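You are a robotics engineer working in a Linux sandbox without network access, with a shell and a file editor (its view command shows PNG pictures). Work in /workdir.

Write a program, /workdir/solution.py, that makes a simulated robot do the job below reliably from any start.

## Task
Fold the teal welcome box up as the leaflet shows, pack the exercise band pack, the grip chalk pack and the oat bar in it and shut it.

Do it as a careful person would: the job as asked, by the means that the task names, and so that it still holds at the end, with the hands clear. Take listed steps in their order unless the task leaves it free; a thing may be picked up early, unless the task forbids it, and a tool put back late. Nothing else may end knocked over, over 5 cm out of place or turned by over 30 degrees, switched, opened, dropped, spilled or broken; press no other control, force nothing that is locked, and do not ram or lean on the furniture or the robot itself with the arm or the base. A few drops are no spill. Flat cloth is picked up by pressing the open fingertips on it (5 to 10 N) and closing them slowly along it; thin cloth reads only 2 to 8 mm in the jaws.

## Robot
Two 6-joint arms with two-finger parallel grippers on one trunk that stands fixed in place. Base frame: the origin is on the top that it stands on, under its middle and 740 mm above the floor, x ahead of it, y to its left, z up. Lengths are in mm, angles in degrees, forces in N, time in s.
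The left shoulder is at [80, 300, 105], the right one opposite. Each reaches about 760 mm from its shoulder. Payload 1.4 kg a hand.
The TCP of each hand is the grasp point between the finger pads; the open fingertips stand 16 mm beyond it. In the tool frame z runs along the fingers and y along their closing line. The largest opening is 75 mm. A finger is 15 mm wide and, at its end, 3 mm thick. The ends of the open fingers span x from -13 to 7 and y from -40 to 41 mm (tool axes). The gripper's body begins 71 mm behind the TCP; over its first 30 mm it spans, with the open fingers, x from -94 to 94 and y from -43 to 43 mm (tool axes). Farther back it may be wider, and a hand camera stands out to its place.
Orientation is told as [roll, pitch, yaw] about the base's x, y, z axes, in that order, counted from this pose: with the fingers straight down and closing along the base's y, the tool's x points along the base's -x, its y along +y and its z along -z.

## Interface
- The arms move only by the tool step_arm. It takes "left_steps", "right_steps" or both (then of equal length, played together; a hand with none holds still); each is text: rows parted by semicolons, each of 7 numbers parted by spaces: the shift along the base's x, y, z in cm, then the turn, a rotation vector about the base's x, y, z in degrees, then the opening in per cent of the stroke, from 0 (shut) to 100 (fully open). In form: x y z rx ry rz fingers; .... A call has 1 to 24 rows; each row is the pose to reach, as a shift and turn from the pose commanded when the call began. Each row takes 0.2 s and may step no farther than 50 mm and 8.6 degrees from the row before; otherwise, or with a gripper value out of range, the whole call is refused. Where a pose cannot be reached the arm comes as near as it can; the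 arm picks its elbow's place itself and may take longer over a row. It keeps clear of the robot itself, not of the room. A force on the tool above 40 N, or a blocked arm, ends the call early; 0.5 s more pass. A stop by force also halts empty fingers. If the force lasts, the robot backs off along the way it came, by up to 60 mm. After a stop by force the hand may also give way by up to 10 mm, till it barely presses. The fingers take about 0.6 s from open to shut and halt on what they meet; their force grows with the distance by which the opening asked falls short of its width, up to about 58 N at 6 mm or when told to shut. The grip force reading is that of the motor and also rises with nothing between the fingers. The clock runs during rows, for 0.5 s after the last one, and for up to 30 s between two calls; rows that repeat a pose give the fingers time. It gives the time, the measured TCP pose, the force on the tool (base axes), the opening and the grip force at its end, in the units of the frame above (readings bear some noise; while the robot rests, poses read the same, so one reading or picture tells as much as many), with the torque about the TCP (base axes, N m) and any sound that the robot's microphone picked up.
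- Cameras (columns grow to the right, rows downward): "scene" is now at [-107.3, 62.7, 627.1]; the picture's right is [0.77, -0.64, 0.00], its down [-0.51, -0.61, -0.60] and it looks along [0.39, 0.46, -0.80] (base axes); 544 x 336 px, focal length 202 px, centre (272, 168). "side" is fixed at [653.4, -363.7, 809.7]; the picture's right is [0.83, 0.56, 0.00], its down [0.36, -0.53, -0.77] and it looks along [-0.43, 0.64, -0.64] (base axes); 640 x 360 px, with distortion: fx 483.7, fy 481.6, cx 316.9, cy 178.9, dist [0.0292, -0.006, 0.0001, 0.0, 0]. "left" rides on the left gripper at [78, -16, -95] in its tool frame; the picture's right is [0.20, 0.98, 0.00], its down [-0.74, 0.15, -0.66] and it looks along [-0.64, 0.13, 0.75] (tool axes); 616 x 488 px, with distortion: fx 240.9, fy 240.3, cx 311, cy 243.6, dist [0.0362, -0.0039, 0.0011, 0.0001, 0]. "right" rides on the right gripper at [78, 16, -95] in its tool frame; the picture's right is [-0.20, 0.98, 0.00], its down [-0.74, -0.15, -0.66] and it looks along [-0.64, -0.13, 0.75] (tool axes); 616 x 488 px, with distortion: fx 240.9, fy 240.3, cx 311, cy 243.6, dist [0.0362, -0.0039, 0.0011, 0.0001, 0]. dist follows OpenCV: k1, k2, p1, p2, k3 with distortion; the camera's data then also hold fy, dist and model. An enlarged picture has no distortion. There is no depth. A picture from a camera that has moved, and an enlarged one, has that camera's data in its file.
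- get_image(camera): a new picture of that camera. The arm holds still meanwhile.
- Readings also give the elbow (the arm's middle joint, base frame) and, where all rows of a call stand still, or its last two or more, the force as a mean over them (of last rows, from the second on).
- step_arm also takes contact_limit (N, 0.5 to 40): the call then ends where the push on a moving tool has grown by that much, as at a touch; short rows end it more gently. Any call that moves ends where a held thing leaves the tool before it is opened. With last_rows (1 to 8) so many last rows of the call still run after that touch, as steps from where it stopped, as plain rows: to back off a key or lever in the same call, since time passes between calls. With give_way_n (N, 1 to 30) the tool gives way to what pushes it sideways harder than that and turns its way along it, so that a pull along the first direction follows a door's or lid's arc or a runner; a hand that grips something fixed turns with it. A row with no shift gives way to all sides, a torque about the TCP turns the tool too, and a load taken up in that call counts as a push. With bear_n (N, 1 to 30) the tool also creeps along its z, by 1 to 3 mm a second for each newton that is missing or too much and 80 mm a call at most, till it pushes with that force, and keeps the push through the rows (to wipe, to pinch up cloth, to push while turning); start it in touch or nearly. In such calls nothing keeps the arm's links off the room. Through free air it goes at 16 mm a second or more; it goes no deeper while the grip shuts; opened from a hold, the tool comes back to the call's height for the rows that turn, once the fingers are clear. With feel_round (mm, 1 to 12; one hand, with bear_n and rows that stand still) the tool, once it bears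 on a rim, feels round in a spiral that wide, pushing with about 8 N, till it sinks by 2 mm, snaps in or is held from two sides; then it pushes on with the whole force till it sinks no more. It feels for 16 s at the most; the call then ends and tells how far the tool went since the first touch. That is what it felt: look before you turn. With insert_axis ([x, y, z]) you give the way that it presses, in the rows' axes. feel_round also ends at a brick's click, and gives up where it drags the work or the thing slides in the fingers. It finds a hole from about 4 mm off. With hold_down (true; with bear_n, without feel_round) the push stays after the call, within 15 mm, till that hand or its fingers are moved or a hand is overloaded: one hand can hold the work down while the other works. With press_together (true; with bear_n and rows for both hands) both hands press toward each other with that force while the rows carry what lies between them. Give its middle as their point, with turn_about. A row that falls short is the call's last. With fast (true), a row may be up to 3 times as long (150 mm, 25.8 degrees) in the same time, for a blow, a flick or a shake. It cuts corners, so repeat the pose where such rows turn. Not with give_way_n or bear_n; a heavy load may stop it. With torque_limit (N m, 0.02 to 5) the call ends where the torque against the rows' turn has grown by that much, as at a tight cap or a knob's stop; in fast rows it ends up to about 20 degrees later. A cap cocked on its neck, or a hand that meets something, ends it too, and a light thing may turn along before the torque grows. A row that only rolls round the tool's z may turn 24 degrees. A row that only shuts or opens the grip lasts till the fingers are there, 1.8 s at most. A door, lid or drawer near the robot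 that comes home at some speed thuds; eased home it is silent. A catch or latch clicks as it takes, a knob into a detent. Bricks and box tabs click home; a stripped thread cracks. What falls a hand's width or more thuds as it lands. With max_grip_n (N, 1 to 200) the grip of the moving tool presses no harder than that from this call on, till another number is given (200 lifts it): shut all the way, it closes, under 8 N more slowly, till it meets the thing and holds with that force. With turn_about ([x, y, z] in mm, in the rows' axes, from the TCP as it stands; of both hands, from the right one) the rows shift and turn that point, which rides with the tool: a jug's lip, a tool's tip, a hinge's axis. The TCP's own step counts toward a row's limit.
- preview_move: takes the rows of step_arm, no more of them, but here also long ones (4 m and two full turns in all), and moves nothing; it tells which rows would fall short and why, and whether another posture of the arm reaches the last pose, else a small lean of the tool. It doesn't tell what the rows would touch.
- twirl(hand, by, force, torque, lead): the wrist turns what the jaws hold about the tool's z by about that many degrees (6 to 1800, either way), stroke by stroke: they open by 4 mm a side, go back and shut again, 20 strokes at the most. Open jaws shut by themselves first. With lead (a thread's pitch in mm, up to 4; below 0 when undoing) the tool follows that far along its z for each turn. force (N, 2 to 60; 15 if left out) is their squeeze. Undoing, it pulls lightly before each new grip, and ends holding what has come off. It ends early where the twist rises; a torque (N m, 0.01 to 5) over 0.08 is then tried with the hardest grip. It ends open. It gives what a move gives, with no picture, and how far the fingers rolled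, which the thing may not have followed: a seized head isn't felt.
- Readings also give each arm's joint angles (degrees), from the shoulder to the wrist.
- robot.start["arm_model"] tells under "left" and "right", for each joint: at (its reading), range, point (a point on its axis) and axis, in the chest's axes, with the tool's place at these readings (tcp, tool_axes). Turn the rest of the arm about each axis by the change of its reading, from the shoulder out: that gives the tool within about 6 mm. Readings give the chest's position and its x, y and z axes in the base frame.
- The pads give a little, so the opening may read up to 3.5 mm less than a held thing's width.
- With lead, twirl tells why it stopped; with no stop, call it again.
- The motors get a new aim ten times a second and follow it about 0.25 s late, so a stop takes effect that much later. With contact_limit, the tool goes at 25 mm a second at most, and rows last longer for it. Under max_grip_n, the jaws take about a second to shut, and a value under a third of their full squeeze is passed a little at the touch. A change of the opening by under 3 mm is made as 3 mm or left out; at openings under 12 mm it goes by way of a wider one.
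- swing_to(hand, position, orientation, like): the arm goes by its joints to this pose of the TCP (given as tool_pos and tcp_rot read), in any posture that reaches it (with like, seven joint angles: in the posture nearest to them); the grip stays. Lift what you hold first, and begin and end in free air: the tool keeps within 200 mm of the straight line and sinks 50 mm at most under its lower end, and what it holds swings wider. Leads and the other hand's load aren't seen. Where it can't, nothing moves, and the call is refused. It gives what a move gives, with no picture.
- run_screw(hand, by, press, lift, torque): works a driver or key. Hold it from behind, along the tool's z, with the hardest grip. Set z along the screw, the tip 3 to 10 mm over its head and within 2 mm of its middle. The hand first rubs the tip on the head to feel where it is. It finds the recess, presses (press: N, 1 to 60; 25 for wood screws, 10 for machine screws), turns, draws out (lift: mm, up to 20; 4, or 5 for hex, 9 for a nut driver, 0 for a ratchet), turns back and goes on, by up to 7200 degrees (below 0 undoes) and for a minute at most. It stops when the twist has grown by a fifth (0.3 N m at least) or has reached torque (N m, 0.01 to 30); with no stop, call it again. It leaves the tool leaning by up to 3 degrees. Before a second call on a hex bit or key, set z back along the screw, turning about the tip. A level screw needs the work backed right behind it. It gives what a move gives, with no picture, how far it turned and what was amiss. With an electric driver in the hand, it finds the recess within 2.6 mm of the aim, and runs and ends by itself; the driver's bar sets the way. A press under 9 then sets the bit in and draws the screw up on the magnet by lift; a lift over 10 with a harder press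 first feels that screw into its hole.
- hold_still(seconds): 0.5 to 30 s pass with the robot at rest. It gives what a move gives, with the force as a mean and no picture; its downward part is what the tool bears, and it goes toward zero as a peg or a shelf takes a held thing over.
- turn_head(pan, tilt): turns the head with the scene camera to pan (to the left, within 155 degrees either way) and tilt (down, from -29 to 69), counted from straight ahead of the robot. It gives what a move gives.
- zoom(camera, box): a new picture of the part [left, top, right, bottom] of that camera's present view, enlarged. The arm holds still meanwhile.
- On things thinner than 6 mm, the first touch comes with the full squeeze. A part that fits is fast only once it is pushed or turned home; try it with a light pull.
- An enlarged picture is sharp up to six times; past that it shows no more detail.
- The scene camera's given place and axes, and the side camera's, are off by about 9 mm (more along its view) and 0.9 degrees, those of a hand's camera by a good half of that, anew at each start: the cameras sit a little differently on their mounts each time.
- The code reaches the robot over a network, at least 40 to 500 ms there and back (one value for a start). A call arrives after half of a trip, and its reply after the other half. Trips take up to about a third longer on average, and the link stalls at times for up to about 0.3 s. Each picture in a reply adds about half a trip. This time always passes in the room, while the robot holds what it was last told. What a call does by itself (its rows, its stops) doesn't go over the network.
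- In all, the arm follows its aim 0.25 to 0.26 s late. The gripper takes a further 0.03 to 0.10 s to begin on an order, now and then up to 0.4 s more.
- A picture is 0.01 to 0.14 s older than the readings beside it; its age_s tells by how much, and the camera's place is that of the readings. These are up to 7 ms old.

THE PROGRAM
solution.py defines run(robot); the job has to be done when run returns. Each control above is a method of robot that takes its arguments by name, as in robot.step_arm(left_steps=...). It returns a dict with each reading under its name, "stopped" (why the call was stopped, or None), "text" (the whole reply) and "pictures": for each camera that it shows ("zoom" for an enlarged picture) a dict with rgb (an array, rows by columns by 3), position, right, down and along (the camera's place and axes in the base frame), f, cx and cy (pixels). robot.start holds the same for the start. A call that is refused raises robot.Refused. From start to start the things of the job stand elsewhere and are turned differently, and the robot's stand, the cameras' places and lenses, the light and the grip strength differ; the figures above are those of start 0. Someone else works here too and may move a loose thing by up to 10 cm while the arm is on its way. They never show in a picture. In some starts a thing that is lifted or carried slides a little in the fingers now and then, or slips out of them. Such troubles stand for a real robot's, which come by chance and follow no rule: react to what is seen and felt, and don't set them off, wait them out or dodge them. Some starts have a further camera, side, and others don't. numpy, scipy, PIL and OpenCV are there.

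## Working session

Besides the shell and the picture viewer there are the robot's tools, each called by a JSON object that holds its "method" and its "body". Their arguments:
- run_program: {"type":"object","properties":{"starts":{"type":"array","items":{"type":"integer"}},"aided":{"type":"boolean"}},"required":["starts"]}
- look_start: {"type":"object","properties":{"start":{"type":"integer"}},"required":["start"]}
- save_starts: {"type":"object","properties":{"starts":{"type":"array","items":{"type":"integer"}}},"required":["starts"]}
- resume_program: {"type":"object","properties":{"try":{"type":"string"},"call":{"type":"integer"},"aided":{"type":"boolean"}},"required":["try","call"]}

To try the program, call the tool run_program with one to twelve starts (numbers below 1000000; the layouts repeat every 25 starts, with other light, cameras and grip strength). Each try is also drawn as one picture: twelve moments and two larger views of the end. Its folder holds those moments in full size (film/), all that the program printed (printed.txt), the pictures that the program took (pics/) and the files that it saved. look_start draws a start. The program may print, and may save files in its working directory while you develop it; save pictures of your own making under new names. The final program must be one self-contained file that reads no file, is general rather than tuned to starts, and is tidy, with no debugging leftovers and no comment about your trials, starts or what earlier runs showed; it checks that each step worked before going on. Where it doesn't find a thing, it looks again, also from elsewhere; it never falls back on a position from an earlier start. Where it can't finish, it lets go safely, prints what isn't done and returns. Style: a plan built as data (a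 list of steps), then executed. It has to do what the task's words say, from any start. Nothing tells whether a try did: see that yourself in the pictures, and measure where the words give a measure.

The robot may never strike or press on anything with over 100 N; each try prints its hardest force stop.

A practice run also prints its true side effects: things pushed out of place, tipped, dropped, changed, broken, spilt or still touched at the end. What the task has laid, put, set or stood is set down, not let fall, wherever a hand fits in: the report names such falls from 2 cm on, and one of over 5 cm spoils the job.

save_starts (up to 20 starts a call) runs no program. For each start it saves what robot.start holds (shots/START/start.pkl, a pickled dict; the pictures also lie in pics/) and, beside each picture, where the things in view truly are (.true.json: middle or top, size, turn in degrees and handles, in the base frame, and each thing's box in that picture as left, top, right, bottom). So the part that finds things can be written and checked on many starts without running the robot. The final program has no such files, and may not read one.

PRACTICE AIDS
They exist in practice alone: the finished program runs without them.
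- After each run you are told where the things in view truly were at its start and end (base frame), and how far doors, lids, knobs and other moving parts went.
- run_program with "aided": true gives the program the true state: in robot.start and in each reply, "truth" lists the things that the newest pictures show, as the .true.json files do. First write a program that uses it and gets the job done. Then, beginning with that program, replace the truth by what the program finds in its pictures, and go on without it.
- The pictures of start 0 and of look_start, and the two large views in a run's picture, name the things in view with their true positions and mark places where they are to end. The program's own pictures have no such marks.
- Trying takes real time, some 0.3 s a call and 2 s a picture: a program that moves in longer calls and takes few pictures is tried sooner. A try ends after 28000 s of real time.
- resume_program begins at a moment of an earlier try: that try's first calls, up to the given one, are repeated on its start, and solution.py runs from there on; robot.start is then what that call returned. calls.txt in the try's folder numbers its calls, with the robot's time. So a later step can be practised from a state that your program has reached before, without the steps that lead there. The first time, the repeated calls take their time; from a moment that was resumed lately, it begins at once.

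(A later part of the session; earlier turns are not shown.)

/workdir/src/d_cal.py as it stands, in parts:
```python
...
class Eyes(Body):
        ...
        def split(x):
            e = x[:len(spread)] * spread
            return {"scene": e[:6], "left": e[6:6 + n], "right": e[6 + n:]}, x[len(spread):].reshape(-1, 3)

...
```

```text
start 6: the program ran to its end; ended at 615 s after 325 calls; force stops 1, the hardest at 40 N; side effects: none; picture: runs/062_start6/film.png
truly, at the start (base frame, mm): teal welcome box middle [237.0, 194.0, 2.0], turned 80.0 degrees; exercise band pack middle [33.0, 522.0, 17.0], turned 105.0 degrees; teal welcome box inside top [233.0, 195.0, 3.0], turned 80.0 degrees; grip chalk pack middle [121.0, 539.0, 17.0], turned 101.0 degrees; oat bar middle [205.0, 555.0, 16.0], turned 98.0 degrees; teal welcome box right front ear middle [336.0, 287.0, 2.0], turned to -0.0 degrees (shut 90.0, open 0.0); teal welcome box front wall middle [319.0, 180.0, 2.0], turned to -0.0 degrees (shut 90.0, open 0.0); teal welcome box right outer wall middle [257.0, 310.0, 2.0], turned to -0.0 degrees (shut 90.0, open 0.0); teal welcome box right wall top middle [263.0, 342.0, 2.0], turned to 0.0 degrees (shut 90.0, open 0.0); teal welcome box right inner wall middle [268.0, 373.0, 2.0], turned to 0.0 degrees (shut 90.0, open 0.0); teal welcome box right back ear middle [176.0, 315.0, 2.0], turned to 0.0 degrees (shut 90.0, open 0.0); teal welcome box left front ear middle [299.0, 73.0, 2.0], turned to -0.0 degrees (shut 90.0, open 0.0); teal welcome box back wall middle [155.0, 209.0, 2.0], turned to -0.0 degrees (shut 90.0, open 0.0); teal welcome box left outer wall middle [217.0, 79.0, 2.0], turned to -0.0 degrees (shut 90.0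, open 0.0); teal welcome box left wall top middle [212.0, 47.0, 2.0], turned to 0.0 degrees (shut 90.0, open 0.0); teal welcome box right lid wing middle [92.0, 320.0, 2.0], turned to 0.0 degrees (shut 90.0, open 0.0)
truly, at the end (base frame, mm): teal welcome box middle [277.0, -3.0, 2.0], turned -94.0 degrees; exercise band pack middle [33.0, 522.0, 17.0], turned 105.0 degrees; teal welcome box inside top [281.0, -3.0, 3.0], turned -94.0 degrees; grip chalk pack middle [121.0, 539.0, 17.0], turned 101.0 degrees; oat bar middle [205.0, 555.0, 16.0], turned 98.0 degrees; welcome box board middle [126.0, 540.0, 4.0], turned 101.0 degrees; teal welcome box right wall top middle [267.0, -132.0, 46.0], turned to 31.8 degrees (shut 90.0, open 0.0); teal welcome box right inner wall middle [269.0, -109.0, 65.0], turned to 70.2 degrees (shut 90.0, open 0.0); teal welcome box right outer wall middle [269.0, -111.0, 22.0], turned to 45.6 degrees (shut 90.0, open 0.0); teal welcome box right front ear middle [234.0, -86.0, 33.0], turned to 88.2 degrees (shut 90.0, open 0.0); teal welcome box right lid wing middle [354.0, -107.0, 108.0], turned to 0.2 degrees (shut 90.0, open 0.0); teal welcome box right back ear middle [309.0, -92.0, 35.0], turned to 87.3 degrees (shut 90.0, open 0.0); teal welcome box front wall middle [217.0, 1.0, 30.0], turned to 78.4 degrees (shut 90.0, open 0.0); teal welcome box back wall middle [339.0, -8.0, 30.0], turned to 73.7 degrees (shut 90.0, open 0.0); teal welcome box lid middle [361.0, -9.0, 108.0], turned to 0.4 degrees (shut 90.0, open 0.0); teal welcome box tuck flap middle [382.0, -11.0, 182.0], turned to 0.8 degrees (shut 90.0, open 0.0)
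truly, parts that move: teal welcome box right front ear turns from 90 (shut) to 0 (open) degrees: -0 at the start, -6.7 to 148.6 on the way, 88.2 at the end; teal welcome box front wall turns from 90 (shut) to 0 (open) degrees: -0 at the start, -0 to 139.4 on the way, 78.4 at the end; teal welcome box right outer wall turns from 90 (shut) to 0 (open) degrees: -0 at the start, -0 to 90.5 on the way, 45.6 at the end; teal welcome box right wall top turns from 90 (shut) to 0 (open) degrees: 0 at the start, 0 to 64.1 on the way, 31.8 at the end; teal welcome box right inner wall turns from 90 (shut) to 0 (open) degrees: 0 at the start, 0 to 124.4 on the way, 70.2 at the end; teal welcome box right back ear turns from 90 (shut) to 0 (open) degrees: 0 at the start, -0.3 to 163.8 on the way, 87.3 at the end; teal welcome box left front ear turns from 90 (shut) to 0 (open) degrees: -0 at the start, -6.7 to 149.1 on the way, 71.6 at the end; teal welcome box back wall turns from 90 (shut) to 0 (open) degrees: -0 at the start, -0.1 to 134.4 on the way, 73.7 at the end
                                                                                                                                                                                                                                                                                                                                                                                                                                                                                                                                                                                                                                                                                                                                                                                                                                                                                                                                                                                                                                                                                                                                                                                                                                                                                                                                                                            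                                                                                                                                                                                                                                                                                                                                                                                                                                                                                                                                                                                                                                                                                                                                                                                                                                                                                      
6#272 box 283,-9,2 y0 t0 bw | 7#315 box 277,-3,2 y-4 t0 b | FAILED 8 pack the exercise band pack: not picked | 8#325 box 277,-3,2 y-4 t0 b
box 277,-3,2 y-4 t0 bw=74 fw=78 lbe?=94 lfe?=72 low?=4 rbe=87 rfe=88 riw=70 row=46 rwt=32 exerc [ 33. 522.  17.] y105 t0 grip  [121. 539.  17.] y101 t0 oat b [205. 555.  16.] y98 t0

start 7: the program ran to its end; ended at 789 s after 379 calls; force stops 0; side effects: none; picture: runs/062_start7/film.png
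truly, at the start (base frame, mm): teal welcome box middle [203.0, 163.0, 2.0], turned 90.0 degrees; exercise band pack middle [30.0, 480.0, 17.0], turned 93.0 degrees; teal welcome box inside top [199.0, 163.0, 3.0], turned 90.0 degrees; grip chalk pack middle [120.0, 479.0, 17.0], turned 89.0 degrees; oat bar middle [205.0, 478.0, 16.0], turned 86.0 degrees; teal welcome box right front ear middle [285.0, 271.0, 2.0], turned to -0.0 degrees (shut 90.0, open 0.0); teal welcome box front wall middle [286.0, 163.0, 2.0], turned to 0.0 degrees (shut 90.0, open 0.0); teal welcome box right outer wall middle [203.0, 280.0, 2.0], turned to -0.0 degrees (shut 90.0, open 0.0); teal welcome box right wall top middle [203.0, 313.0, 2.0], turned to 0.0 degrees (shut 90.0, open 0.0); teal welcome box right inner wall middle [204.0, 345.0, 2.0], turned to 0.0 degrees (shut 90.0, open 0.0); teal welcome box left front ear middle [285.0, 54.0, 2.0], turned to -0.0 degrees (shut 90.0, open 0.0); teal welcome box right back ear middle [122.0, 272.0, 2.0], turned to 0.0 degrees (shut 90.0, open 0.0); teal welcome box back wall middle [120.0, 163.0, 2.0], turned to -0.0 degrees (shut 90.0, open 0.0); teal welcome box left outer wall middle [203.0, 45.0, 2.0], turned to -0.0 degrees (shut 90.0, open 0.0); welcome box board middle [125.0, 479.0, 4.0], turned 89.0 degrees; teal welcome box left inner wall middle [203.0, -19.0, 2.0], turned to 0.0 degrees (shut 90.0, open 0.0)
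truly, at the end (base frame, mm): teal welcome box middle [690.0, -49.0, -672.0], turned -60.0 degrees; exercise band pack middle [251.0, -10.0, 9.0], turned -90.0 degrees; grip chalk pack middle [251.0, -5.0, 26.0], turned -90.0 degrees; oat bar middle [251.0, -8.0, 42.0], turned -88.0 degrees; welcome box board middle [125.0, 479.0, 4.0], turned 89.0 degrees
truly, parts that move: teal welcome box right front ear turns from 90 (shut) to 0 (open) degrees: -0 at the start, -0 to 0.5 on the way, -0 at the end; teal welcome box front wall turns from 90 (shut) to 0 (open) degrees: 0 at the start, 0 to 14.2 on the way, 2.1 at the end; teal welcome box right outer wall turns from 90 (shut) to 0 (open) degrees: -0 at the start, -5.2 to 1.2 on the way, -2.4 at the end; teal welcome box right wall top turns from 90 (shut) to 0 (open) degrees: 0 at the start, -2.6 to 0 on the way, -1.6 at the end; teal welcome box right inner wall turns from 90 (shut) to 0 (open) degrees: 0 at the start, -2.2 to 0 on the way, -1.2 at the end; teal welcome box left front ear turns from 90 (shut) to 0 (open) degrees: -0 at the start, -0 to 0.1 on the way, 0 at the end; teal welcome box right back ear turns from 90 (shut) to 0 (open) degrees: 0 at the start, 0 to 0.4 on the way, 0.2 at the end; teal welcome box back wall turns from 90 (shut) to 0 (open) degrees: -0 at the start, -0.3 to 106.5 on the way, 50.3 at the end
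                                                                                                                                                                                                                                                                                                                                                                                                                                                                                                                                                                                                                                                                                                                                                                                                                                                                                                                                                                                                                                                                                                                                                                                                                                                                                                                                                                                                                                                                                                                                                                                                                                                                                                                                                                                                                                                                                                                                                                                                                                                                                                                                                                                                                                               
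9#351 box 690,-49,-672 y30  | 10#374 box 690,-49,-672 y30  | FAILED 11 fold the wings and the tuck in: the right arm does not reach [344. -70. 222.] | 11#379 box 690,-49,-672 y30 
box 690,-49,-672 y30 t143 bw?=50 fw?=2 l?=7 row?=-2 rwt?=-2 tf?=46 exerc [251. -10.   9.] y-90 t0 grip  [251.  -5.  26.] y-90 t0 oat b [251.  -8.  42.] y-88 t0

start 8: the program ran to its end; ended at 910 s after 464 calls; force stops 1, the hardest at 40 N; side effects: none; picture: runs/062_start8/film.png
truly, at the start (base frame, mm): teal welcome box middle [196.0, 227.0, 2.0], turned 74.0 degrees; exercise band pack middle [52.0, 501.0, 17.0], turned 110.0 degrees; teal welcome box inside top [192.0, 228.0, 3.0], turned 74.0 degrees; grip chalk pack middle [138.0, 526.0, 17.0], turned 106.0 degrees; oat bar middle [220.0, 549.0, 16.0], turned 103.0 degrees; teal welcome box right front ear middle [305.0, 308.0, 2.0], turned to -0.0 degrees (shut 90.0, open 0.0); teal welcome box front wall middle [275.0, 203.0, 2.0], turned to 0.0 degrees (shut 90.0, open 0.0); teal welcome box right outer wall middle [229.0, 339.0, 2.0], turned to -0.0 degrees (shut 90.0, open 0.0); teal welcome box right wall top middle [238.0, 370.0, 2.0], turned to 0.0 degrees (shut 90.0, open 0.0); teal welcome box right inner wall middle [247.0, 401.0, 2.0], turned to 0.0 degrees (shut 90.0, open 0.0); teal welcome box left front ear middle [243.0, 99.0, 2.0], turned to -0.0 degrees (shut 90.0, open 0.0); teal welcome box right back ear middle [148.0, 354.0, 2.0], turned to 0.0 degrees (shut 90.0, open 0.0); teal welcome box back wall middle [116.0, 250.0, 2.0], turned to -0.0 degrees (shut 90.0, open 0.0); teal welcome box left outer wall middle [162.0, 114.0, 2.0], turned to -0.0 degrees (shut 90.0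, open 0.0); teal welcome box left wall top middle [153.0, 83.0, 2.0], turned to 0.0 degrees (shut 90.0, open 0.0); teal welcome box right lid wing middle [65.0, 368.0, 2.0], turned to 0.0 degrees (shut 90.0, open 0.0)
truly, at the end (base frame, mm): teal welcome box middle [235.0, -16.0, 2.0], turned -100.0 degrees; exercise band pack middle [235.0, -9.0, 12.0], turned -99.0 degrees; teal welcome box inside top [238.0, -16.0, 3.0], turned -100.0 degrees; grip chalk pack middle [242.0, -18.0, 29.0], turned -99.0 degrees; oat bar middle [242.0, -21.0, 45.0], turned -99.0 degrees; welcome box board middle [143.0, 527.0, 4.0], turned 106.0 degrees; teal welcome box right wall top middle [219.0, -100.0, 60.0], turned to 87.8 degrees (shut 90.0, open 0.0); teal welcome box right back ear middle [249.0, -105.0, 29.0], turned to 89.5 degrees (shut 90.0, open 0.0); teal welcome box right outer wall middle [219.0, -103.0, 31.0], turned to 89.5 degrees (shut 90.0, open 0.0); teal welcome box right lid wing middle [251.0, -94.0, 112.0], turned to 96.6 degrees (shut 90.0, open 0.0); teal welcome box right inner wall middle [220.0, -96.0, 31.0], turned to 91.5 degrees (shut 90.0, open 0.0); teal welcome box right front ear middle [189.0, -94.0, 29.0], turned to 89.5 degrees (shut 90.0, open 0.0); teal welcome box left wall top middle [250.0, 68.0, 60.0], turned to 89.9 degrees (shut 90.0, open 0.0); teal welcome box left front ear middle [220.0, 73.0, 29.0], turned to 89.5 degrees (shut 90.0, open 0.0); teal welcome box left outer wall middle [250.0, 71.0, 31.0], turned to 89.5 degrees (shut 90.0, open 0.0); teal welcome box left lid wing middle [285.0, 67.0, 112.0], turned to 49.1 degrees (shut 90.0, open 0.0)
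truly, parts that move: teal welcome box right front ear turns from 90 (shut) to 0 (open) degrees: -0 at the start, -8.7 to 153.6 on the way, 89.5 at the end; teal welcome box front wall turns from 90 (shut) to 0 (open) degrees: 0 at the start, 0 to 140.6 on the way, 89.8 at the end; teal welcome box right outer wall turns from 90 (shut) to 0 (open) degrees: -0 at the start, -0 to 90.5 on the way, 89.5 at the end; teal welcome box right wall top turns from 90 (shut) to 0 (open) degrees: 0 at the start, 0 to 98.2 on the way, 87.8 at the end; teal welcome box right inner wall turns from 90 (shut) to 0 (open) degrees: 0 at the start, 0 to 105.8 on the way, 91.5 at the end; teal welcome box left front ear turns from 90 (shut) to 0 (open) degrees: -0 at the start, -8.7 to 158.3 on the way, 89.5 at the end; teal welcome box right back ear turns from 90 (shut) to 0 (open) degrees: 0 at the start, 0 to 156.7 on the way, 89.5 at the end; teal welcome box back wall turns from 90 (shut) to 0 (open) degrees: -0 at the start, -0.2 to 132.1 on the way, 91.1 at the end
                                                                                                                                                                                                                                                                                                                                                                                                                                                                                                                                                                                                                                                                                                                                                                                                                                                                                                                                                                                                                                                                                                                                                                                                                                                                                                                                                                                 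                                                                                                                                                                                                                                                                                                                                                                                                                                                                                                                                                                                                                                                                                                                                                                                                                                                           
9#362 box 284,-10,2 y-5 t0  | 10#383 box 284,-10,2 y-5 t0  | 11#433 box 268,-19,2 y-6 t0  | 12#464 box 235,-16,2 y-10 t0
box 235,-16,2 y-10 t0 bw?=91 fw?=90 lbe?=90 lfe=90 liw?=89 llw=49 low=90 lwt=90 rbe=90 rfe=90 riw=92 rlw=97 row=90 rwt=88 tf?=62 exerc [235.  -9.  12.] y-99 t0 grip  [242. -18.  29.] y-99 t0 oat b [242. -21.  45.] y-99 t0

start 9: the program ran to its end; ended at 890 s after 466 calls; force stops 0; side effects: none; picture: runs/062_start9/film.png
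truly, at the start (base frame, mm): teal welcome box middle [243.0, 197.0, 2.0], turned 80.0 degrees; exercise band pack middle [21.0, 606.0, 17.0], turned 76.0 degrees; teal welcome box inside top [239.0, 198.0, 3.0], turned 80.0 degrees; grip chalk pack middle [106.0, 578.0, 17.0], turned 72.0 degrees; oat bar middle [187.0, 552.0, 16.0], turned 69.0 degrees; teal welcome box right front ear middle [342.0, 290.0, 2.0], turned to -0.0 degrees (shut 90.0, open 0.0); teal welcome box front wall middle [324.0, 183.0, 2.0], turned to -0.0 degrees (shut 90.0, open 0.0); teal welcome box right outer wall middle [263.0, 313.0, 2.0], turned to -0.0 degrees (shut 90.0, open 0.0); teal welcome box right wall top middle [269.0, 345.0, 2.0], turned to 0.0 degrees (shut 90.0, open 0.0); teal welcome box right inner wall middle [275.0, 376.0, 2.0], turned to 0.0 degrees (shut 90.0, open 0.0); teal welcome box right back ear middle [181.0, 318.0, 2.0], turned to 0.0 degrees (shut 90.0, open 0.0); teal welcome box left front ear middle [304.0, 76.0, 2.0], turned to -0.0 degrees (shut 90.0, open 0.0); teal welcome box back wall middle [161.0, 212.0, 2.0], turned to -0.0 degrees (shut 90.0, open 0.0); teal welcome box left outer wall middle [222.0, 82.0, 2.0], turned to -0.0 degrees (shut 90.0, open 0.0); teal welcome box right lid wing middle [98.0, 323.0, 2.0], turned to 0.0 degrees (shut 90.0, open 0.0); teal welcome box left wall top middle [217.0, 50.0, 2.0], turned to 0.0 degrees (shut 90.0, open 0.0)
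truly, at the end (base frame, mm): teal welcome box middle [237.0, 6.0, 2.0], turned -100.0 degrees; exercise band pack middle [243.0, 12.0, 12.0], turned -98.0 degrees; teal welcome box inside top [241.0, 5.0, 3.0], turned -100.0 degrees; grip chalk pack middle [241.0, 10.0, 29.0], turned -99.0 degrees; oat bar middle [241.0, 14.0, 45.0], turned -99.0 degrees; teal welcome box left front ear middle [221.0, 95.0, 29.0], turned to 89.5 degrees (shut 90.0, open 0.0); teal welcome box left wall top middle [251.0, 90.0, 60.0], turned to 86.9 degrees (shut 90.0, open 0.0); teal welcome box left outer wall middle [252.0, 93.0, 31.0], turned to 89.5 degrees (shut 90.0, open 0.0); teal welcome box right wall top middle [223.0, -78.0, 60.0], turned to 88.4 degrees (shut 90.0, open 0.0); teal welcome box left inner wall middle [251.0, 86.0, 31.0], turned to 92.4 degrees (shut 90.0, open 0.0); teal welcome box right outer wall middle [222.0, -81.0, 31.0], turned to 89.5 degrees (shut 90.0, open 0.0); teal welcome box right back ear middle [252.0, -83.0, 29.0], turned to 89.5 degrees (shut 90.0, open 0.0); teal welcome box right lid wing middle [250.0, -74.0, 110.0], turned to 92.4 degrees (shut 90.0, open 0.0); teal welcome box left back ear middle [280.0, 85.0, 29.0], turned to 89.5 degrees (shut 90.0, open 0.0); teal welcome box right inner wall middle [223.0, -74.0, 31.0], turned to 90.9 degrees (shut 90.0, open 0.0); teal welcome box left lid wing middle [276.0, 75.0, 110.0], turned to 96.3 degrees (shut 90.0, open 0.0)
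truly, parts that move: teal welcome box right front ear turns from 90 (shut) to 0 (open) degrees: -0 at the start, -8.3 to 159.9 on the way, 89.6 at the end; teal welcome box front wall turns from 90 (shut) to 0 (open) degrees: -0 at the start, -0 to 140.5 on the way, 90.2 at the end; teal welcome box right outer wall turns from 90 (shut) to 0 (open) degrees: -0 at the start, -0 to 90.6 on the way, 89.5 at the end; teal welcome box right wall top turns from 90 (shut) to 0 (open) degrees: 0 at the start, 0 to 98.5 on the way, 88.4 at the end; teal welcome box right inner wall turns from 90 (shut) to 0 (open) degrees: 0 at the start, 0 to 108.7 on the way, 90.9 at the end; teal welcome box right back ear turns from 90 (shut) to 0 (open) degrees: 0 at the start, -1.1 to 160.4 on the way, 89.5 at the end; teal welcome box left front ear turns from 90 (shut) to 0 (open) degrees: -0 at the start, -8.3 to 156 on the way, 89.5 at the end; teal welcome box back wall turns from 90 (shut) to 0 (open) degrees: -0 at the start, -0.1 to 135.1 on the way, 91.1 at the end
                                                                                                                                                                                                                                                                                                                                                                                                                                                                                                                                                                                                                                                                                                                                                                                                                                                                                                                                                                                                                                                                                                                                                                                                                                                                                                                                                                              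                                                                                                                                                                                                                                                                                                                                                                                                                                                                                                                                                                                                                                                                                                                                                                                                                                                            
9#356 box 272,5,2 y-3 t0 bw | 10#380 box 272,5,2 y-3 t0 bw | 11#433 box 273,3,2 y-3 t0 bw | 12#466 box 237,6,2 y-10 t0 b
box 237,6,2 y-10 t0 bw?=91 fw?=90 lbe=90 lfe=90 liw=92 llw=96 low=90 lwt=87 l?=5 rbe=90 rfe?=90 riw=91 rlw=92 row=90 rwt=88 tf?=66 exerc [243.  12.  12.] y-98 t0 grip  [241.  10.  29.] y-99 t0 oat b [241.  14.  45.] y-99 t0

start 11: the program ran to its end; ended at 702 s after 384 calls; force stops 0; side effects: none; picture: runs/062_start11/film.png
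truly, at the start (base frame, mm): teal welcome box middle [215.0, 183.0, 2.0], turned 68.0 degrees; exercise band pack middle [48.0, 537.0, 17.0], turned 117.0 degrees; teal welcome box inside top [211.0, 184.0, 3.0], turned 68.0 degrees; grip chalk pack middle [131.0, 573.0, 17.0], turned 114.0 degrees; oat bar middle [209.0, 606.0, 16.0], turned 110.0 degrees; teal welcome box right front ear middle [331.0, 253.0, 2.0], turned to -0.0 degrees (shut 90.0, open 0.0); teal welcome box right inner wall middle [283.0, 351.0, 2.0], turned to 0.0 degrees (shut 90.0, open 0.0); teal welcome box right wall top middle [271.0, 322.0, 2.0], turned to 0.0 degrees (shut 90.0, open 0.0); teal welcome box right outer wall middle [259.0, 292.0, 2.0], turned to -0.0 degrees (shut 90.0, open 0.0); teal welcome box front wall middle [292.0, 152.0, 2.0], turned to 0.0 degrees (shut 90.0, open 0.0); teal welcome box right back ear middle [180.0, 314.0, 2.0], turned to 0.0 degrees (shut 90.0, open 0.0); teal welcome box back wall middle [138.0, 214.0, 2.0], turned to -0.0 degrees (shut 90.0, open 0.0); teal welcome box left front ear middle [250.0, 52.0, 2.0], turned to -0.0 degrees (shut 90.0, open 0.0); teal welcome box right lid wing middle [99.0, 335.0, 2.0], turned to 0.0 degrees (shut 90.0, open 0.0); teal welcome box left outer wall middle [171.0, 74.0, 2.0], turned to -0.0 degrees (shut 90.0, open 0.0); teal welcome box lid middle [63.0, 244.0, 2.0], turned to -0.0 degrees (shut 90.0, open 0.0)
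truly, at the end (base frame, mm): teal welcome box middle [303.0, -1.0, 2.0], turned -96.0 degrees; exercise band pack middle [305.0, 3.0, 12.0], turned -95.0 degrees; teal welcome box inside top [307.0, -1.0, 3.0], turned -96.0 degrees; grip chalk pack middle [305.0, 2.0, 29.0], turned -95.0 degrees; oat bar middle [304.0, 2.0, 45.0], turned -96.0 degrees; teal welcome box right wall top middle [290.0, -130.0, 46.0], turned to 32.5 degrees (shut 90.0, open 0.0); teal welcome box right inner wall middle [292.0, -107.0, 65.0], turned to 69.0 degrees (shut 90.0, open 0.0); teal welcome box right outer wall middle [292.0, -109.0, 22.0], turned to 45.6 degrees (shut 90.0, open 0.0); teal welcome box left wall top middle [315.0, 122.0, 50.0], turned to 50.9 degrees (shut 90.0, open 0.0); teal welcome box right front ear middle [260.0, -81.0, 33.0], turned to 92.0 degrees (shut 90.0, open 0.0); teal welcome box left outer wall middle [313.0, 105.0, 24.0], turned to 51.3 degrees (shut 90.0, open 0.0); teal welcome box left inner wall middle [312.0, 94.0, 60.0], turned to 63.6 degrees (shut 90.0, open 0.0); teal welcome box left front ear middle [276.0, 89.0, 33.0], turned to 86.2 degrees (shut 90.0, open 0.0); teal welcome box right lid wing middle [372.0, -106.0, 110.0], turned to 0.2 degrees (shut 90.0, open 0.0); teal welcome box right back ear middle [332.0, -87.0, 34.0], turned to 95.9 degrees (shut 90.0, open 0.0); welcome box board middle [135.0, 575.0, 4.0], turned 113.0 degrees
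truly, parts that move: teal welcome box right front ear turns from 90 (shut) to 0 (open) degrees: -0 at the start, -8 to 160.4 on the way, 92 at the end; teal welcome box right inner wall turns from 90 (shut) to 0 (open) degrees: 0 at the start, 0 to 124.3 on the way, 69 at the end; teal welcome box right wall top turns from 90 (shut) to 0 (open) degrees: 0 at the start, 0 to 64.6 on the way, 32.5 at the end; teal welcome box right outer wall turns from 90 (shut) to 0 (open) degrees: -0 at the start, -0 to 92.6 on the way, 45.6 at the end; teal welcome box front wall turns from 90 (shut) to 0 (open) degrees: 0 at the start, 0 to 140.3 on the way, 80.6 at the end; teal welcome box right back ear turns from 90 (shut) to 0 (open) degrees: 0 at the start, 0 to 160.6 on the way, 95.9 at the end; teal welcome box back wall turns from 90 (shut) to 0 (open) degrees: -0 at the start, -0.1 to 134.2 on the way, 76.7 at the end; teal welcome box left front ear turns from 90 (shut) to 0 (open) degrees: -0 at the start, -8 to 157.4 on the way, 86.2 at the end
                                                                                                                                                                                                                                                                                                                                                                                                                                                                                                                                                                                                                                                                                                                                                                                                                                                                                                                                                                                                                                                                                                                                                                                                                                                                                                                                                                                         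                                                                                                                                                                                                                                                                                                                                                                                                                                                                                                                                                                                                                                                                                                                                                                                                                
9#355 box 303,-1,2 y-6 t0 b | 10#379 box 303,-1,2 y-6 t0 b | FAILED 11 fold the wings and the tuck in: the right arm does not reach [381. -77. 225.] | 11#384 box 303,-1,2 y-6 t0 b
box 303,-1,2 y-6 t0 bw?=77 fw?=81 lbe?=91 lfe=86 liw=64 low=51 lwt=51 rbe=96 rfe=92 riw=69 row=46 rwt=32 exerc [305.   3.  12.] y-95 t0 grip  [305.   2.  29.] y-95 t0 oat b [304.   2.  45.] y-96 t0
```

```bash
cd /workdir && cat > tools/step.py <<'E'
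import sys,re,glob
run,starts,steps=sys.argv[1],sys.argv[2].split(','),[int(k) for k in sys.argv[3].split(',')]; pat=sys.argv[4] if len(sys.argv)>4 else '.'; W=int(sys.argv[5]) if len(sys.argv)>5 else 170
fs=sorted(glob.glob(f'/workdir/runs/{run}_start*/printed.txt'),key=lambda f:int(re.search(r'start(\d+)',f)[1])) if starts==['all'] else [f'/workdir/runs/{run}_start{s}/printed.txt' for s in starts]
for f in fs:
    k=None; print('==',f.split('/')[3])
    for l in open(f):
        m=re.match(r'STEP (\d+)',l)
        if m: k=int(m[1]); continue
        if k in steps and l.strip() and re.search(pat,l) and not l.startswith(('CHECKPOINT','  File')): print(re.sub(r'\[ +','[',re.sub(r' +',' ',l.strip()))[:W])
E
python3 tools/step.py 062 2,7,3 1,2
```

```text
== 062_start2
tips True
tips True
ANCHOR left [-0.4 -0.1 0. 0.6 0.4 1.4]
[287. 32.8 -92.1] box 289,31,2 y-92 t0
[301. 34.5 -90.3] box 304,33,2 y-90 t0
[301. 34.5 -90.3]
[0.3 -1.4 9.9 -0.2 -0.2 0.3]
[10.8 -8.9 -10. -0.4 0.5 -1.1 0.6 1. 1.1 0.3 -0.2 -2.3 -5.9 1.8 -0.9 -0.8 1.1 -0. -1.8 -0.1 -0.5 2.3 0.7 0.3 -0. 0. ]
[0.4 4.3 1.3 0.1 -0.3 1.1 1.7 0.7 1.2 -0.3 1.4 3.9 -0.3 -2.3 -1.3 1. -1.2 0.1 0.6 0.8 -0.1 0.8 0.4 0.8 0.1 -0. ]
20
469.7517588879098
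sweep 15 f3.0 lag3.1 #101 l[-100.6 63.7 2.5] F[-1.2 0.1 -6.1] g0.0
sweep 33 f3.5 lag-14.4 #102 l[-90.5 65.5 34.9] F[0.6 -0.3 -2.4] g0.0
sweep 51 f1.2 lag-6.2 #103 l[-83.9 67.7 41.1] F[-1.1 1.4 -1.7] g0.0
sweep 69 f0.1 lag0.4 #104 l[-75.4 67.9 43.6] F[-0.2 3.5 -1. ] g0.0
sweep 87 f0.2 lag-0.9 #105 l[-60. 66.2 47.2] F[-0.6 3.6 -0.4] g0.0
sweep 105 f0.0 lag-0.6 #106 l[-45.8 66.5 47.1] F[-1.1 4.1 -0.3] g0.0
sweep 117 f0.0 lag-1.4 #107 l[-35.9 65.9 43.8] F[-0.9 0.1 0.8] g0.0
sweep 63 f3.0 lag-6.0 #110 l[-73.3 18.4 43.8] F[-1.1 3.7 -0.6] g0.0
sweep 81 f1.5 lag-3.0 #111 l[-61.5 16.9 46.6] F[-1. 3.3 -0.3] g0.0
sweep 99 f0.4 lag-1.1 #112 l[-48.5 17.6 45. ] F[-1.2 3.3 -0.4] g0.0
sweep 117 f0.0 lag-0.2 #113 l[-35.2 17.6 41.3] F[-0.6 0.6 1.4] g0.0
sweep 135 f0.0 lag0.4 #114 l[-24. 17.7 35.5] F[-1.6 0.9 2.4] g0.0
sweep 12 f1.0 lag-2.4 #120 r[243.3 60.7 58.3] F[0.8 0.2 -2. ] g0.0
sweep 30 f0.6 lag0.6 #121 r[218.2 61.7 113.5] F[1.3 0.2 -2.9] g0.0
sweep 48 f0.7 lag2.1 #122 r[173.6 64.5 158. ] F[2.4 -0.2 -2.1] g0.0
sweep 66 f1.1 lag1.7 #123 r[117. 63. 186.7] F[2.8 -1.1 -2. ] g0.0
sweep 84 f1.6 lag-0.9 #124 r[53.8 63.8 200.9] F[2.7 -2.4 -1.5] g0.0
sweep 102 f1.3 lag0.3 #125 r[-5.4 62.5 188.4] F[3.7 -3.9 -1.5] g0.0
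sweep 114 f1.4 lag1.9 #126 r[-43.2 62.3 175. ] F[4.4 -5.3 -1.7] g0.0
sweep 63 f3.0 lag-7.1 #130 r[74.6 -0.9 48.9] F[1.3 0.3 -2.5] g0.0
sweep 81 f1.1 lag-1.3 #131 r[63.6 -0.8 48.1] F[0.4 -0.1 -1.8] g0.0
sweep 99 f0.7 lag0.6 #132 r[50.8 -1.3 44.5] F[0. -1. -2.4] g0.0
sweep 117 f1.0 lag0.1 #133 r[35.9 -1.2 42.3] F[2.4 -2.8 -0.5] g0.0
sweep 135 f1.1 lag0.7 #134 r[25.5 -0.6 33.3] F[2.8 -2.6 -1.2] g0.0
seen #139 [300.4 33.6 -89.2] 12/302 f=79(2.2,1/36) b=78(2.5,0/1) l=-6(3.8,0/4) t=2(3.7,1/47) | box 271,122,2 y-69 t0 bw=36 fw=6
== 062_start7
tips False
tips True
ANCHOR left [0. -0.1 0.3 -0.8 -0.5 1.2]
[277.2 33.8 -91.7] box 281,33,2 y-91 t0
ANCHOR left [0. 0.1 0.3 -0.3 0.2 1.3]
[305. 33.5 -89.7] box 310,33,2 y-89 t0
[305. 33.5 -89.7]
[-2.7 -5.7 -21. -0.7 -0.7 0.6]
[-0.4 1.2 -16.9 -0.6 0.5 -0. 0.5 -2.5 2.5 0. -0.9 0.1 -4.2 -0.7 -6.9 0.8 1.7 -0. -1.5 1.3 -1.5 0.6 0.9 1.4 -0.1 0.2]
[1.1 4.6 0.6 0.1 -0.1 -0.1 1.2 0.7 0.5 -0.5 -1.2 -0.1 -3.5 -1.6 0.4 0.6 -1. 0.1 -0.1 -0.1 0.8 1.4 -0.6 0.7 0.1 -0.2]
20
328.83677877006426
sweep 15 f3.0 lag2.7 #100 l[-101.9 65.1 3.3] F[-0.6 -0.1 -5.6] g0.0
sweep 33 f3.4 lag-12.1 #101 l[-91.5 65.4 33. ] F[-0.2 -0.2 -1.5] g0.0
sweep 51 f1.5 lag-6.9 #102 l[-83.5 66.5 41.8] F[-1.5 0.6 -2. ] g0.0
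sweep 69 f0.3 lag-0.8 #103 l[-74.6 68.8 44.8] F[-1.4 3.7 -0.3] g0.0
sweep 87 f0.1 lag0.0 #104 l[-60.9 66. 47.4] F[-0.4 3.5 0.3] g0.0
sweep 105 f0.1 lag-0.4 #105 l[-45.7 66. 48.2] F[-1.1 3.8 0.1] g0.0
sweep 117 f0.0 lag-0.9 #106 l[-36.7 64.7 43.5] F[-1.7 1. 0.9] g0.0
sweep 63 f3.0 lag-4.2 #109 l[-74.7 17.8 42.6] F[-2.7 3. -1.4] g0.0
sweep 81 f2.0 lag-3.1 #110 l[-61.4 16.4 46.9] F[-1.3 3.8 -1.1] g0.0
sweep 99 f0.8 lag-0.6 #111 l[-49. 17.2 45.2] F[-0.8 3. -0.1] g0.0
sweep 117 f0.4 lag0.1 #112 l[-36.2 16.5 40.1] F[-1.2 1.3 2. ] g0.0
sweep 135 f0.5 lag-0.5 #113 l[-25.3 17.2 32.9] F[-1.1 0.9 1.5] g0.0
sweep 12 f1.0 lag-0.6 #119 r[246. 65.1 57.5] F[2.2 -1. -2.5] g0.0
sweep 30 f0.9 lag2.8 #120 r[221.6 65.2 113.5] F[2.3 0.7 -1.5] g0.0
sweep 48 f1.4 lag2.0 #121 r[173.9 65.3 158.7] F[1.6 -0.6 -2.5] g0.0
sweep 66 f1.7 lag-0.9 #122 r[115.2 63.3 190.3] F[2.1 -0.4 -1.8] g0.0
sweep 84 f1.5 lag-0.6 #123 r[54. 63.6 202.2] F[2.3 -3.8 -3.1] g0.0
sweep 102 f1.3 lag-0.0 #124 r[-6.7 62.5 190.5] F[1.9 -4.1 -1.3] g0.0
sweep 114 f1.2 lag0.2 #125 r[-43.2 63. 172.1] F[3.3 -3.9 -2.3] g0.0
sweep 63 f3.0 lag-7.5 #129 r[73.7 1.1 48. ] F[1.1 -0.4 -2.1] g0.0
sweep 81 f1.1 lag-1.0 #130 r[63.8 0.7 47.5] F[1.8 0.6 -2.7] g0.0
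sweep 99 f0.8 lag1.7 #131 r[51.6 -0.1 45.9] F[3.2 -2.4 -0.6] g0.0
sweep 117 f1.6 lag1.2 #132 r[37.3 -2.9 41.9] F[3.6 -3.3 -0.7] g0.0
sweep 135 f2.4 lag-1.3 #133 r[27.2 -2.2 28.9] F[4.1 -2.7 -0.2] g0.0
seen #138 [301.3 56.9 -89.5] 73/312 f=79(3.5,0/36) b=76(3.0,0/3) l=-19(3.3,0/4) t=-1(1.8,28/48) | box 310,74,2 y-89 t0 bw?=55 fw=2
== 062_start3
tips True
tips True
ANCHOR left [-0.1 -0. 0.5 -0.4 -0.3 1.3]
[285.5 46.5 -94.8] box 284,47,2 y-95 t0
[304.8 37.4 -89. ] box 305,38,2 y-90 t0
[304.8 37.4 -89. ]
[13.7 -13.9 9.7 0. -0.3 -0.1]
[5.3 -0.4 0.1 -0.6 -0.5 -1.4 -0.3 -0.2 -0.4 -0.6 -0.8 0.3 -6.6 0.1 -0.6 0.3 0.2 0. 0. -1.1 0.1 1.3 1.5 0.6 0.1 0.2]
[-1.5 1.6 -6. 0.9 -0.1 0.2 -0.8 0.6 1.2 -2.9 0.9 -0.7 -11.1 4.8 -2.5 1.2 -0.6 -0.1 1.1 -0.2 -1.1 0.6 0.9 0.3 0.1 0.1]
19
277.4547226665314
sweep 15 f3.0 lag0.5 #89 l[-100. 64.1 5. ] F[0.3 0.7 -5.2] g0.0
sweep 33 f3.1 lag1.0 #90 l[-95.2 63.1 19.7] F[-0.7 -0.7 -6.3] g0.0
sweep 51 f3.2 lag1.4 #91 l[-86.6 64. 32.3] F[-3.9 -1.7 -5.2] g0.0
sweep 69 f3.5 lag4.5 #92 l[-78.3 63.5 39.8] F[-6.1 2.8 -2.5] g0.0
sweep 87 f4.6 lag0.1 #93 l[-60.9 63.8 45.8] F[-5.2 3.4 -1.1] g0.0
sweep 105 f4.6 lag-1.2 #94 l[-45.3 64. 46.8] F[-5.9 2.4 0.6] g0.0
sweep 117 f3.9 lag-0.8 #95 l[-36.4 63.9 44.3] F[-4.8 -0.3 3.8] g0.0
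sweep 63 f3.0 lag-4.3 #98 l[-73.8 16. 41.2] F[-2.7 2.8 -0.8] g0.0
sweep 81 f1.9 lag-0.9 #99 l[-63.2 16.9 44.8] F[-3.1 3.3 -0.4] g0.0
sweep 99 f1.6 lag0.6 #100 l[-50.1 16.5 45.9] F[-2.9 2.8 -0.7] g0.0
sweep 117 f2.0 lag0.9 #101 l[-35.9 15.7 42.4] F[-4.1 1.2 2.1] g0.0
sweep 135 f2.8 lag1.5 #102 l[-24.9 16.2 36. ] F[-2.9 -1. 4.1] g0.0
sweep 12 f1.0 lag0.9 #108 r[246.1 65.5 55.9] F[0.3 -0.1 -2.8] g0.0
sweep 30 f1.1 lag2.3 #109 r[219.5 65.2 112.5] F[2.5 0.5 -2.6] g0.0
sweep 48 f1.5 lag0.4 #110 r[171.9 64.6 158.4] F[2. -0.5 -2.3] g0.0
sweep 66 f1.6 lag-1.8 #111 r[113.9 62.7 188.8] F[1.6 -0.8 -1.6] g0.0
sweep 84 f1.1 lag-1.3 #112 r[53.5 64.2 198.8] F[2.1 -3.5 -2.2] g0.0
sweep 102 f0.6 lag0.6 #113 r[-6. 63. 190.8] F[3.8 -4.4 -2.9] g0.0
sweep 114 f0.8 lag-0.1 #114 r[-44.2 62.7 173.1] F[4.1 -4.6 -1.9] g0.0
sweep 63 f3.0 lag-7.3 #118 r[73.8 2.1 47.9] F[1.3 -0.1 -1.9] g0.0
sweep 81 f1.1 lag-1.6 #119 r[63.3 4.5 48.6] F[1.3 -0.3 -2.4] g0.0
sweep 99 f0.6 lag0.5 #120 r[50. 3.4 48.4] F[2.5 -1.2 -0.1] g0.0
sweep 117 f0.8 lag1.8 #121 r[36.9 2.9 44. ] F[2.9 -3.3 0.7] g0.0
sweep 135 f1.9 lag0.6 #122 r[23.5 3.3 35.1] F[3.9 -3.1 0.7] g0.0
seen #127 [304.4 32.2 -93.2] 222/295 f=83(0.3,36/36) b=78(0.4,1/1) l=0(0.6,2/3) t=1(0.6,36/46) | box 305,33,2 y-94 t0 bw=78 fw=83
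```

```bash
cd /workdir && python3 tools/step.py 062 all 1 '^tips|^\[.{60}|^\d+\.' 110 | grep -v "tips True" | tr '\n' '|' | sed 's/==/\n/g'; echo; python3 tools/step.py 062 1,3,4,5,6,8,9,11 3,4,5 'seen|STOP|tight' 200 | awk '/^==/{print prev; print; next} /STOP|tight/{print} {prev=$0} END{print prev}'
```

```text
 062_start1|[-1.3 -1.8 5.4 0. 0. -0.1 -0. 1. -0.3 2. -0. 1.6 -2.8 0.6 -4.4 -0.1 -1.3 0. -0.2 -0.2 -0.2 -0.5 0. 0.5 0. 0.1]|[-7.6 -3.8 1. -0.3 -0.4 0.3 0.8 0.8 0. -0.3 0.9 1.2 -8. -2. 0.2 0.2 -0.9 0.1 0.2 0.1 0.6 0.7 0.2 0.2 0.1 -0. ]|106.17853587981901|
 062_start2|[10.8 -8.9 -10. -0.4 0.5 -1.1 0.6 1. 1.1 0.3 -0.2 -2.3 -5.9 1.8 -0.9 -0.8 1.1 -0. -1.8 -0.1 -0.5 2.3 0.7 0.3 -|[0.4 4.3 1.3 0.1 -0.3 1.1 1.7 0.7 1.2 -0.3 1.4 3.9 -0.3 -2.3 -1.3 1. -1.2 0.1 0.6 0.8 -0.1 0.8 0.4 0.8 0.1 -0.|469.7517588879098|
 062_start3|[5.3 -0.4 0.1 -0.6 -0.5 -1.4 -0.3 -0.2 -0.4 -0.6 -0.8 0.3 -6.6 0.1 -0.6 0.3 0.2 0. 0. -1.1 0.1 1.3 1.5 0.6 0.1|[-1.5 1.6 -6. 0.9 -0.1 0.2 -0.8 0.6 1.2 -2.9 0.9 -0.7 -11.1 4.8 -2.5 1.2 -0.6 -0.1 1.1 -0.2 -1.1 0.6 0.9 0.3 0|277.4547226665314|
 062_start4|[3.4 -3.1 0.2 -0.2 0.2 -0.1 0.3 -0.2 0.9 -4.1 -2.1 0.4 -10. 0.1 1.2 0.8 -0.7 -0. -0.2 -0.2 0. 0.1 0.2 0.3 0.1 |[-1.3 3.5 2.7 0.3 -0. 0.1 -0.3 0.3 0.4 1. 1.8 2.1 -2.2 -3.8 -2.1 0.5 0.1 -0. -0. 0.1 -0.6 -0.3 0.1 0.1 -0. 0. |111.00808479933897|
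 062_start5|[-0. 1.5 -0.6 -0.2 0.1 -0.4 1.3 0.3 0.3 1.8 0.6 -1.1 -4.8 0.8 -3.4 0. -0.7 -0.1 -0.7 0.2 -0.7 0.1 0.2 0.9 -0.1|[3.9 -1.4 -4.1 1.2 0.3 1.1 -0.8 0.9 0.5 2.5 -0.3 -4.4 -5.5 1.2 -2.5 0.4 -0.4 -0.1 0.5 0.2 0.3 0.8 1.2 0.3 0. 0|329.8716825730196|
 062_start6|[4. -1.7 -4. -0.3 1.4 -0.4 -0.1 -1.5 1.8 1.4 2.5 3.3 -1.4 -0.6 -0.2 -0.2 2.6 0. 0.1 1.4 0.2 1. 0.7 0.6 -0.1 -0|[-5.8 -4.2 5. -0. 0.1 -0.2 1.4 -0.2 0.1 2.1 -1.2 -1.2 -0.6 -5.9 -2.5 -0.1 0.1 0.1 0.3 0.2 -0.1 0.1 -0.1 0. 0. |351.9285979338868|
 062_start7|tips False|[-0.4 1.2 -16.9 -0.6 0.5 -0. 0.5 -2.5 2.5 0. -0.9 0.1 -4.2 -0.7 -6.9 0.8 1.7 -0. -1.5 1.3 -1.5 0.6 0.9 1.4 -0.|[1.1 4.6 0.6 0.1 -0.1 -0.1 1.2 0.7 0.5 -0.5 -1.2 -0.1 -3.5 -1.6 0.4 0.6 -1. 0.1 -0.1 -0.1 0.8 1.4 -0.6 0.7 0.1|328.83677877006426|
 062_start8|[-2.9 3.2 6.1 0.2 0.7 0.1 -1.5 1.1 1. 3.5 -1.7 -1.4 2.6 1.3 -1.7 0.2 -1.2 0.1 -0.2 0. -0.2 0.2 0.5 0.3 -0. -0.|[-2.2 0.1 -1.9 0.7 -0.3 0.7 0.9 0.6 -0.2 -1. -0.8 -2.4 -10.2 3. -1.9 0.5 -0.4 0.1 0.2 0.3 -0.2 -0.1 0.5 0.4 0.|166.97695846254538|
 062_start9|[7.4 5.4 3.5 -0.7 -0.1 -0.4 0.3 0.4 -0.2 0.1 -1.8 -4. -5.1 1.4 -0.9 0.4 -0.3 -0. -0.3 0.3 0.1 0.4 0.1 0.2 0. -|[-4.6 3.5 2.7 0.2 0.3 0.2 -0.4 0.3 -0. 3.8 0.5 1. 5.5 -1.4 -3.1 -0.2 -0.5 -0. 0.1 0.5 0.5 0.5 0.2 0.2 -0. 0. ]|109.154752041798|
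 062_start11|[3.4 -3.9 -0.4 -0.2 0.8 -0.3 0.3 -0.1 -0.8 -2.5 -2.8 1.2 -16.2 5.5 0.2 0.8 0.3 -0. -0.4 0.5 0.5 0. 0.1 0.1 0. |[0.5 -1.6 -1.4 0. -0.1 0.1 -0.3 -0.2 0.4 3.8 1.6 1.2 6.4 -1.5 -4.2 0.2 -0.4 -0. 0.5 0.1 0.1 -0.3 -0.2 -0. 0.1 |94.95689517020273|

== 062_start1
seen #207 [276.3 3. -0.3] 299/373 f=76(0.3,66/72) b=67(0.3,13/15) rfe=96(1.0,8/9) rbe=97(8.0,0/0) | box 287,2,2 y-1 t0 bw?=67 fw?=75 lbe=90 lfe=94 rbe=96 rfe=95
== 062_start3
seen #204 [278.8 1. -1.5] 273/372 f=75(0.3,63/74) b=67(0.3,5/11) rfe=96(1.0,8/9) rbe=95(8.0,0/0) | box 279,3,2 y-2 t0 bw?=66 fw?=74 lbe=89 lfe=95 rbe=93 rfe=94
== 062_start4
seen #213 [279.7 -4.8 -1. ] 282/371 f=76(0.3,63/72) b=68(0.3,3/6) rfe=96(1.0,8/9) rbe=95(0.7,8/8) | box 282,1,2 y0 t0 bw?=67 fw?=76 lbe?=94 lfe=92 rbe=95 rfe=95
== 062_start5
STOP call 156 stopped in row 3 (right hand): the force on the tool passed its limit at 40 N (the reading
seen #220 [275.3 -4.1 -1. ] 218/371 f=75(0.4,23/74) b=71(0.3,3/7) rfe=96(8.0,0/9) rbe=95(0.7,9/9) | box 291,-5,2 y-1 t0 bw?=71 fw?=75 lbe=8 lfe=94 rbe=93 rfe=96
== 062_start6
seen #223 [272.7 -0.2 0.1] 254/378 f=77(0.3,51/72) b=66(0.3,0/6) rfe=89(1.0,7/10) rbe=89(7.8,0/16) | box 282,1,2 y1 t0 bw?=64 fw?=77 lbe=94 lfe=89 rbe?=98 rfe=88
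== 062_start8
seen #219 [277. -5.8 -1.2] 292/378 f=75(0.3,65/72) b=66(0.3,3/8) rfe=93(1.0,8/10) rbe=94(0.7,9/10) | box 288,-10,2 y-2 t0 bw?=65 fw?=75 lbe?=94 lfe=94 rbe=93 rfe=91
== 062_start9
seen #211 [276. -2.6 -0.5] 264/369 f=76(0.3,39/72) b=68(0.3,0/6) rfe=96(0.9,9/9) rbe=96(0.9,5/5) | box 284,-2,2 y0 t0 bw?=67 fw?=76 lbe=90 lfe=93 rbe=96 rfe=95
== 062_start11
seen #217 [277.1 -2.5 -0.6] 279/375 f=76(0.3,59/73) b=68(0.3,1/4) rfe=97(1.0,9/9) rbe=94(7.1,1/14) | box 284,0,2 y0 t0 bw?=67 fw?=75 lbe?=91 lfe=94 rbe=96 rfe=96
```

```bash
cd /workdir && python3 tools/step.py 062 3,4,11 6 . 150 | sed 's/ F\[[^]]*\]//'
```

```text
== 062_start3
seen #209 [274.8 4.1 -1.5] 189/259 f=91(0.4,56/58) b=68(0.4,2/2) | box 274,6,2 y-2 t0 bw=68 fw=91 lbe?=89 lfe=95 rbe=93 rfe=91
before #212 l[-18. 227.4 4.8] g0.0
under #213 l[-19.1 199.9 4.8] g0.0
down #215 l[-18.7 199.2 4.7] g0.0
sweep 28 f1.2 lag-1.3 #216 l[-19.5 188.2 44.2] g0.0
sweep 49 f0.9 lag-4.4 #217 l[-15.4 167.5 78.5] g12.7
sweep 70 f0.1 lag1.4 #218 l[-8.3 146.9 94.7] g35.4
sweep 92 f0.4 lag0.0 #219 l[2.1 116.7 100.8] g61.0
sweep 45 f2.0 lag0.1 #220 l[-0.8 85.5 90. ] g61.0
sweep 92 f2.0 lag1.9 #221 l[-1.2 69.6 57.1] g68.1
seen #225 [276.6 1.6 -3.2] 128/196 f=82(0.3,64/71) b=68(1.8,0/2) l=-0(2.7,0/2) | box 276,5,2 y-4 t0 bw?=68 fw=82 lbe=89 lfe=95 liw=24 low=82 lwt=63 rb
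astride #231 r[84.9 66.6 71.1] g50.6
pinch #232 r[85.6 67.2 69.3] g2.3
upright #233 r[57.6 66.6 74.8] g2.3
roll 104 #234 l[-7.5 72.1 44.8] g65.1
roll 119 #235 l[-6.4 66.5 33.1] g55.9
roll 134 #236 l[-7. 71.5 23.9] g47.1
roll 149 #237 l[-7.3 74.4 17.4] g35.4
roll 164 #238 l[-4.6 80.1 11.4] g22.1
roll 180 #239 l[-6.4 85.7 10.1] g9.7
squeeze 0 #240 l[-6.8 86. 10.8] g8.5
SOUND 250 heard: click, click
press #252 l[-1.7 81.2 59.8] g0.0
seen #255 [274.4 5.1 -2.7] 266/321 f=88(0.3,70/71) b=89(0.5,1/6) l=-2(0.7,2/4) | box 274,7,2 y-3 t0 bw?=88 fw?=88 lbe=89 lfe=89 liw=92 low=90 lwt=88 r
== 062_start4
seen #218 [277.1 -1.4 -0.7] 190/255 f=91(0.4,53/55) b=69(0.4,0/3) | box 279,4,2 y0 t0 bw=68 fw=90 lbe=93 lfe=92 rbe=95 rfe=92
before #224 l[-18.6 227.1 5.7] g0.0
under #225 l[-16.4 199.4 4.2] g0.0
down #227 l[-13.8 198.4 2.8] g0.0
sweep 28 f1.2 lag-1.1 #228 l[-17.9 188.5 44.1] g0.0
sweep 49 f1.0 lag-2.6 #229 l[-15.2 169.4 77.9] g12.5
sweep 70 f0.5 lag0.5 #230 l[-7.8 146.6 96.7] g35.3
sweep 92 f0.6 lag0.2 #231 l[2. 116.9 102.4] g60.4
sweep 45 f2.0 lag1.6 #232 l[0.2 84.2 93.4] g60.4
sweep 92 f2.7 lag3.9 #233 l[-0.5 66.6 59. ] g69.5
sweep 92 f3.0 lag1.3 #234 l[-0.2 66.6 56.4] g69.5
seen #238 [278.9 -3.7 -2.6] 125/196 f=83(0.4,63/71) b=69(1.8,0/3) l=-1(2.7,0/2) | box 281,2,2 y-2 t0 bw?=68 fw=83 lbe=94 lfe=92 liw=21 low=79 lwt=66 r
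astride #244 r[79.3 66.7 69.6] g50.5
pinch #245 r[77.5 67.6 69.2] g2.5
upright #246 r[54.2 66.9 72.2] g2.3
roll 104 #247 l[-11.3 73.5 43.8] g66.5
roll 119 #248 l[-5.9 65.9 34.9] g55.7
roll 134 #249 l[-6.5 73. 24.4] g46.9
roll 149 #250 l[-6.2 73.3 18.8] g35.1
STOP call 251 stopped in row 3 (left hand): the held thing left the tool; the commanded pose is now the
roll 164 #253 l[-6.6 78.7 16.8] g21.3
roll 180 #254 l[-5.7 83.3 16.7] g12.0
squeeze 0 #255 l[-6. 84.6 16.3] g8.6
press #267 l[0.6 68.2 60. ] g0.0
seen #270 [275.3 -3.9 -3.5] 215/317 f=84(0.3,70/77) b=81(0.7,2/8) l=-4(1.3,2/4) | box 277,2,2 y-3 t0 bw?=78 fw?=84 lbe?=94 lfe=92 liw=59 low=51 lwt=51
== 062_start11
seen #222 [275.4 -0.7 -0.2] 195/254 f=91(0.4,53/55) b=69(0.4,0/2) | box 282,1,2 y1 t0 bw=68 fw=91 lbe=91 lfe=94 rbe=96 rfe=96
before #225 l[-18.4 226.2 4.9] g0.0
under #226 l[-19.2 198.9 3. ] g0.0
down #228 l[-16.3 198.7 1.9] g0.0
sweep 28 f1.2 lag-1.4 #229 l[-18.3 187.1 43.7] g0.0
sweep 49 f0.9 lag-2.8 #230 l[-14.5 168.8 77.4] g13.3
sweep 70 f0.4 lag-0.8 #231 l[-7.7 144.8 95.3] g35.1
sweep 92 f0.3 lag1.2 #232 l[1.5 117.8 101.3] g60.7
sweep 45 f2.0 lag-0.1 #233 l[-0.2 84.1 91.2] g60.7
sweep 92 f1.9 lag1.7 #234 l[-1. 68.7 56.8] g69.7
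seen #238 [270. -3.5 0.3] 127/183 f=83(0.4,64/69) b=69(2.7,0/0) l=-0(2.8,0/2) | box 276,0,2 y1 t0 bw=68 fw=83 lbe=91 lfe=94 liw=22 low=82 lwt=62 rbe=9
astride #244 r[81.4 65.9 69.3] g49.7
pinch #245 r[81.3 65.9 69.9] g2.3
upright #246 r[52.4 66.7 71.5] g2.3
roll 104 #247 l[-5.2 71.8 47.1] g63.7
roll 119 #248 l[-6.4 68.3 33.7] g56.0
roll 134 #249 l[-6.9 71.3 24.4] g46.4
roll 149 #250 l[-6.8 74.4 18.5] g32.8
roll 164 #251 l[-6.3 79.9 16.1] g22.1
roll 180 #252 l[-6.4 83.5 16.4] g12.1
squeeze 0 #253 l[-6.3 84.8 16. ] g8.5
press #266 l[-4.5 79.6 60.9] g0.0
seen #269 [265.1 -1.3 0.1] 274/313 f=84(0.3,75/76) b=87(0.5,1/4) l=-1(0.7,2/4) | box 271,1,2 y1 t0 bw?=85 fw?=84 lbe=90 lfe=90 liw=109 low=90 lwt=70 r
```

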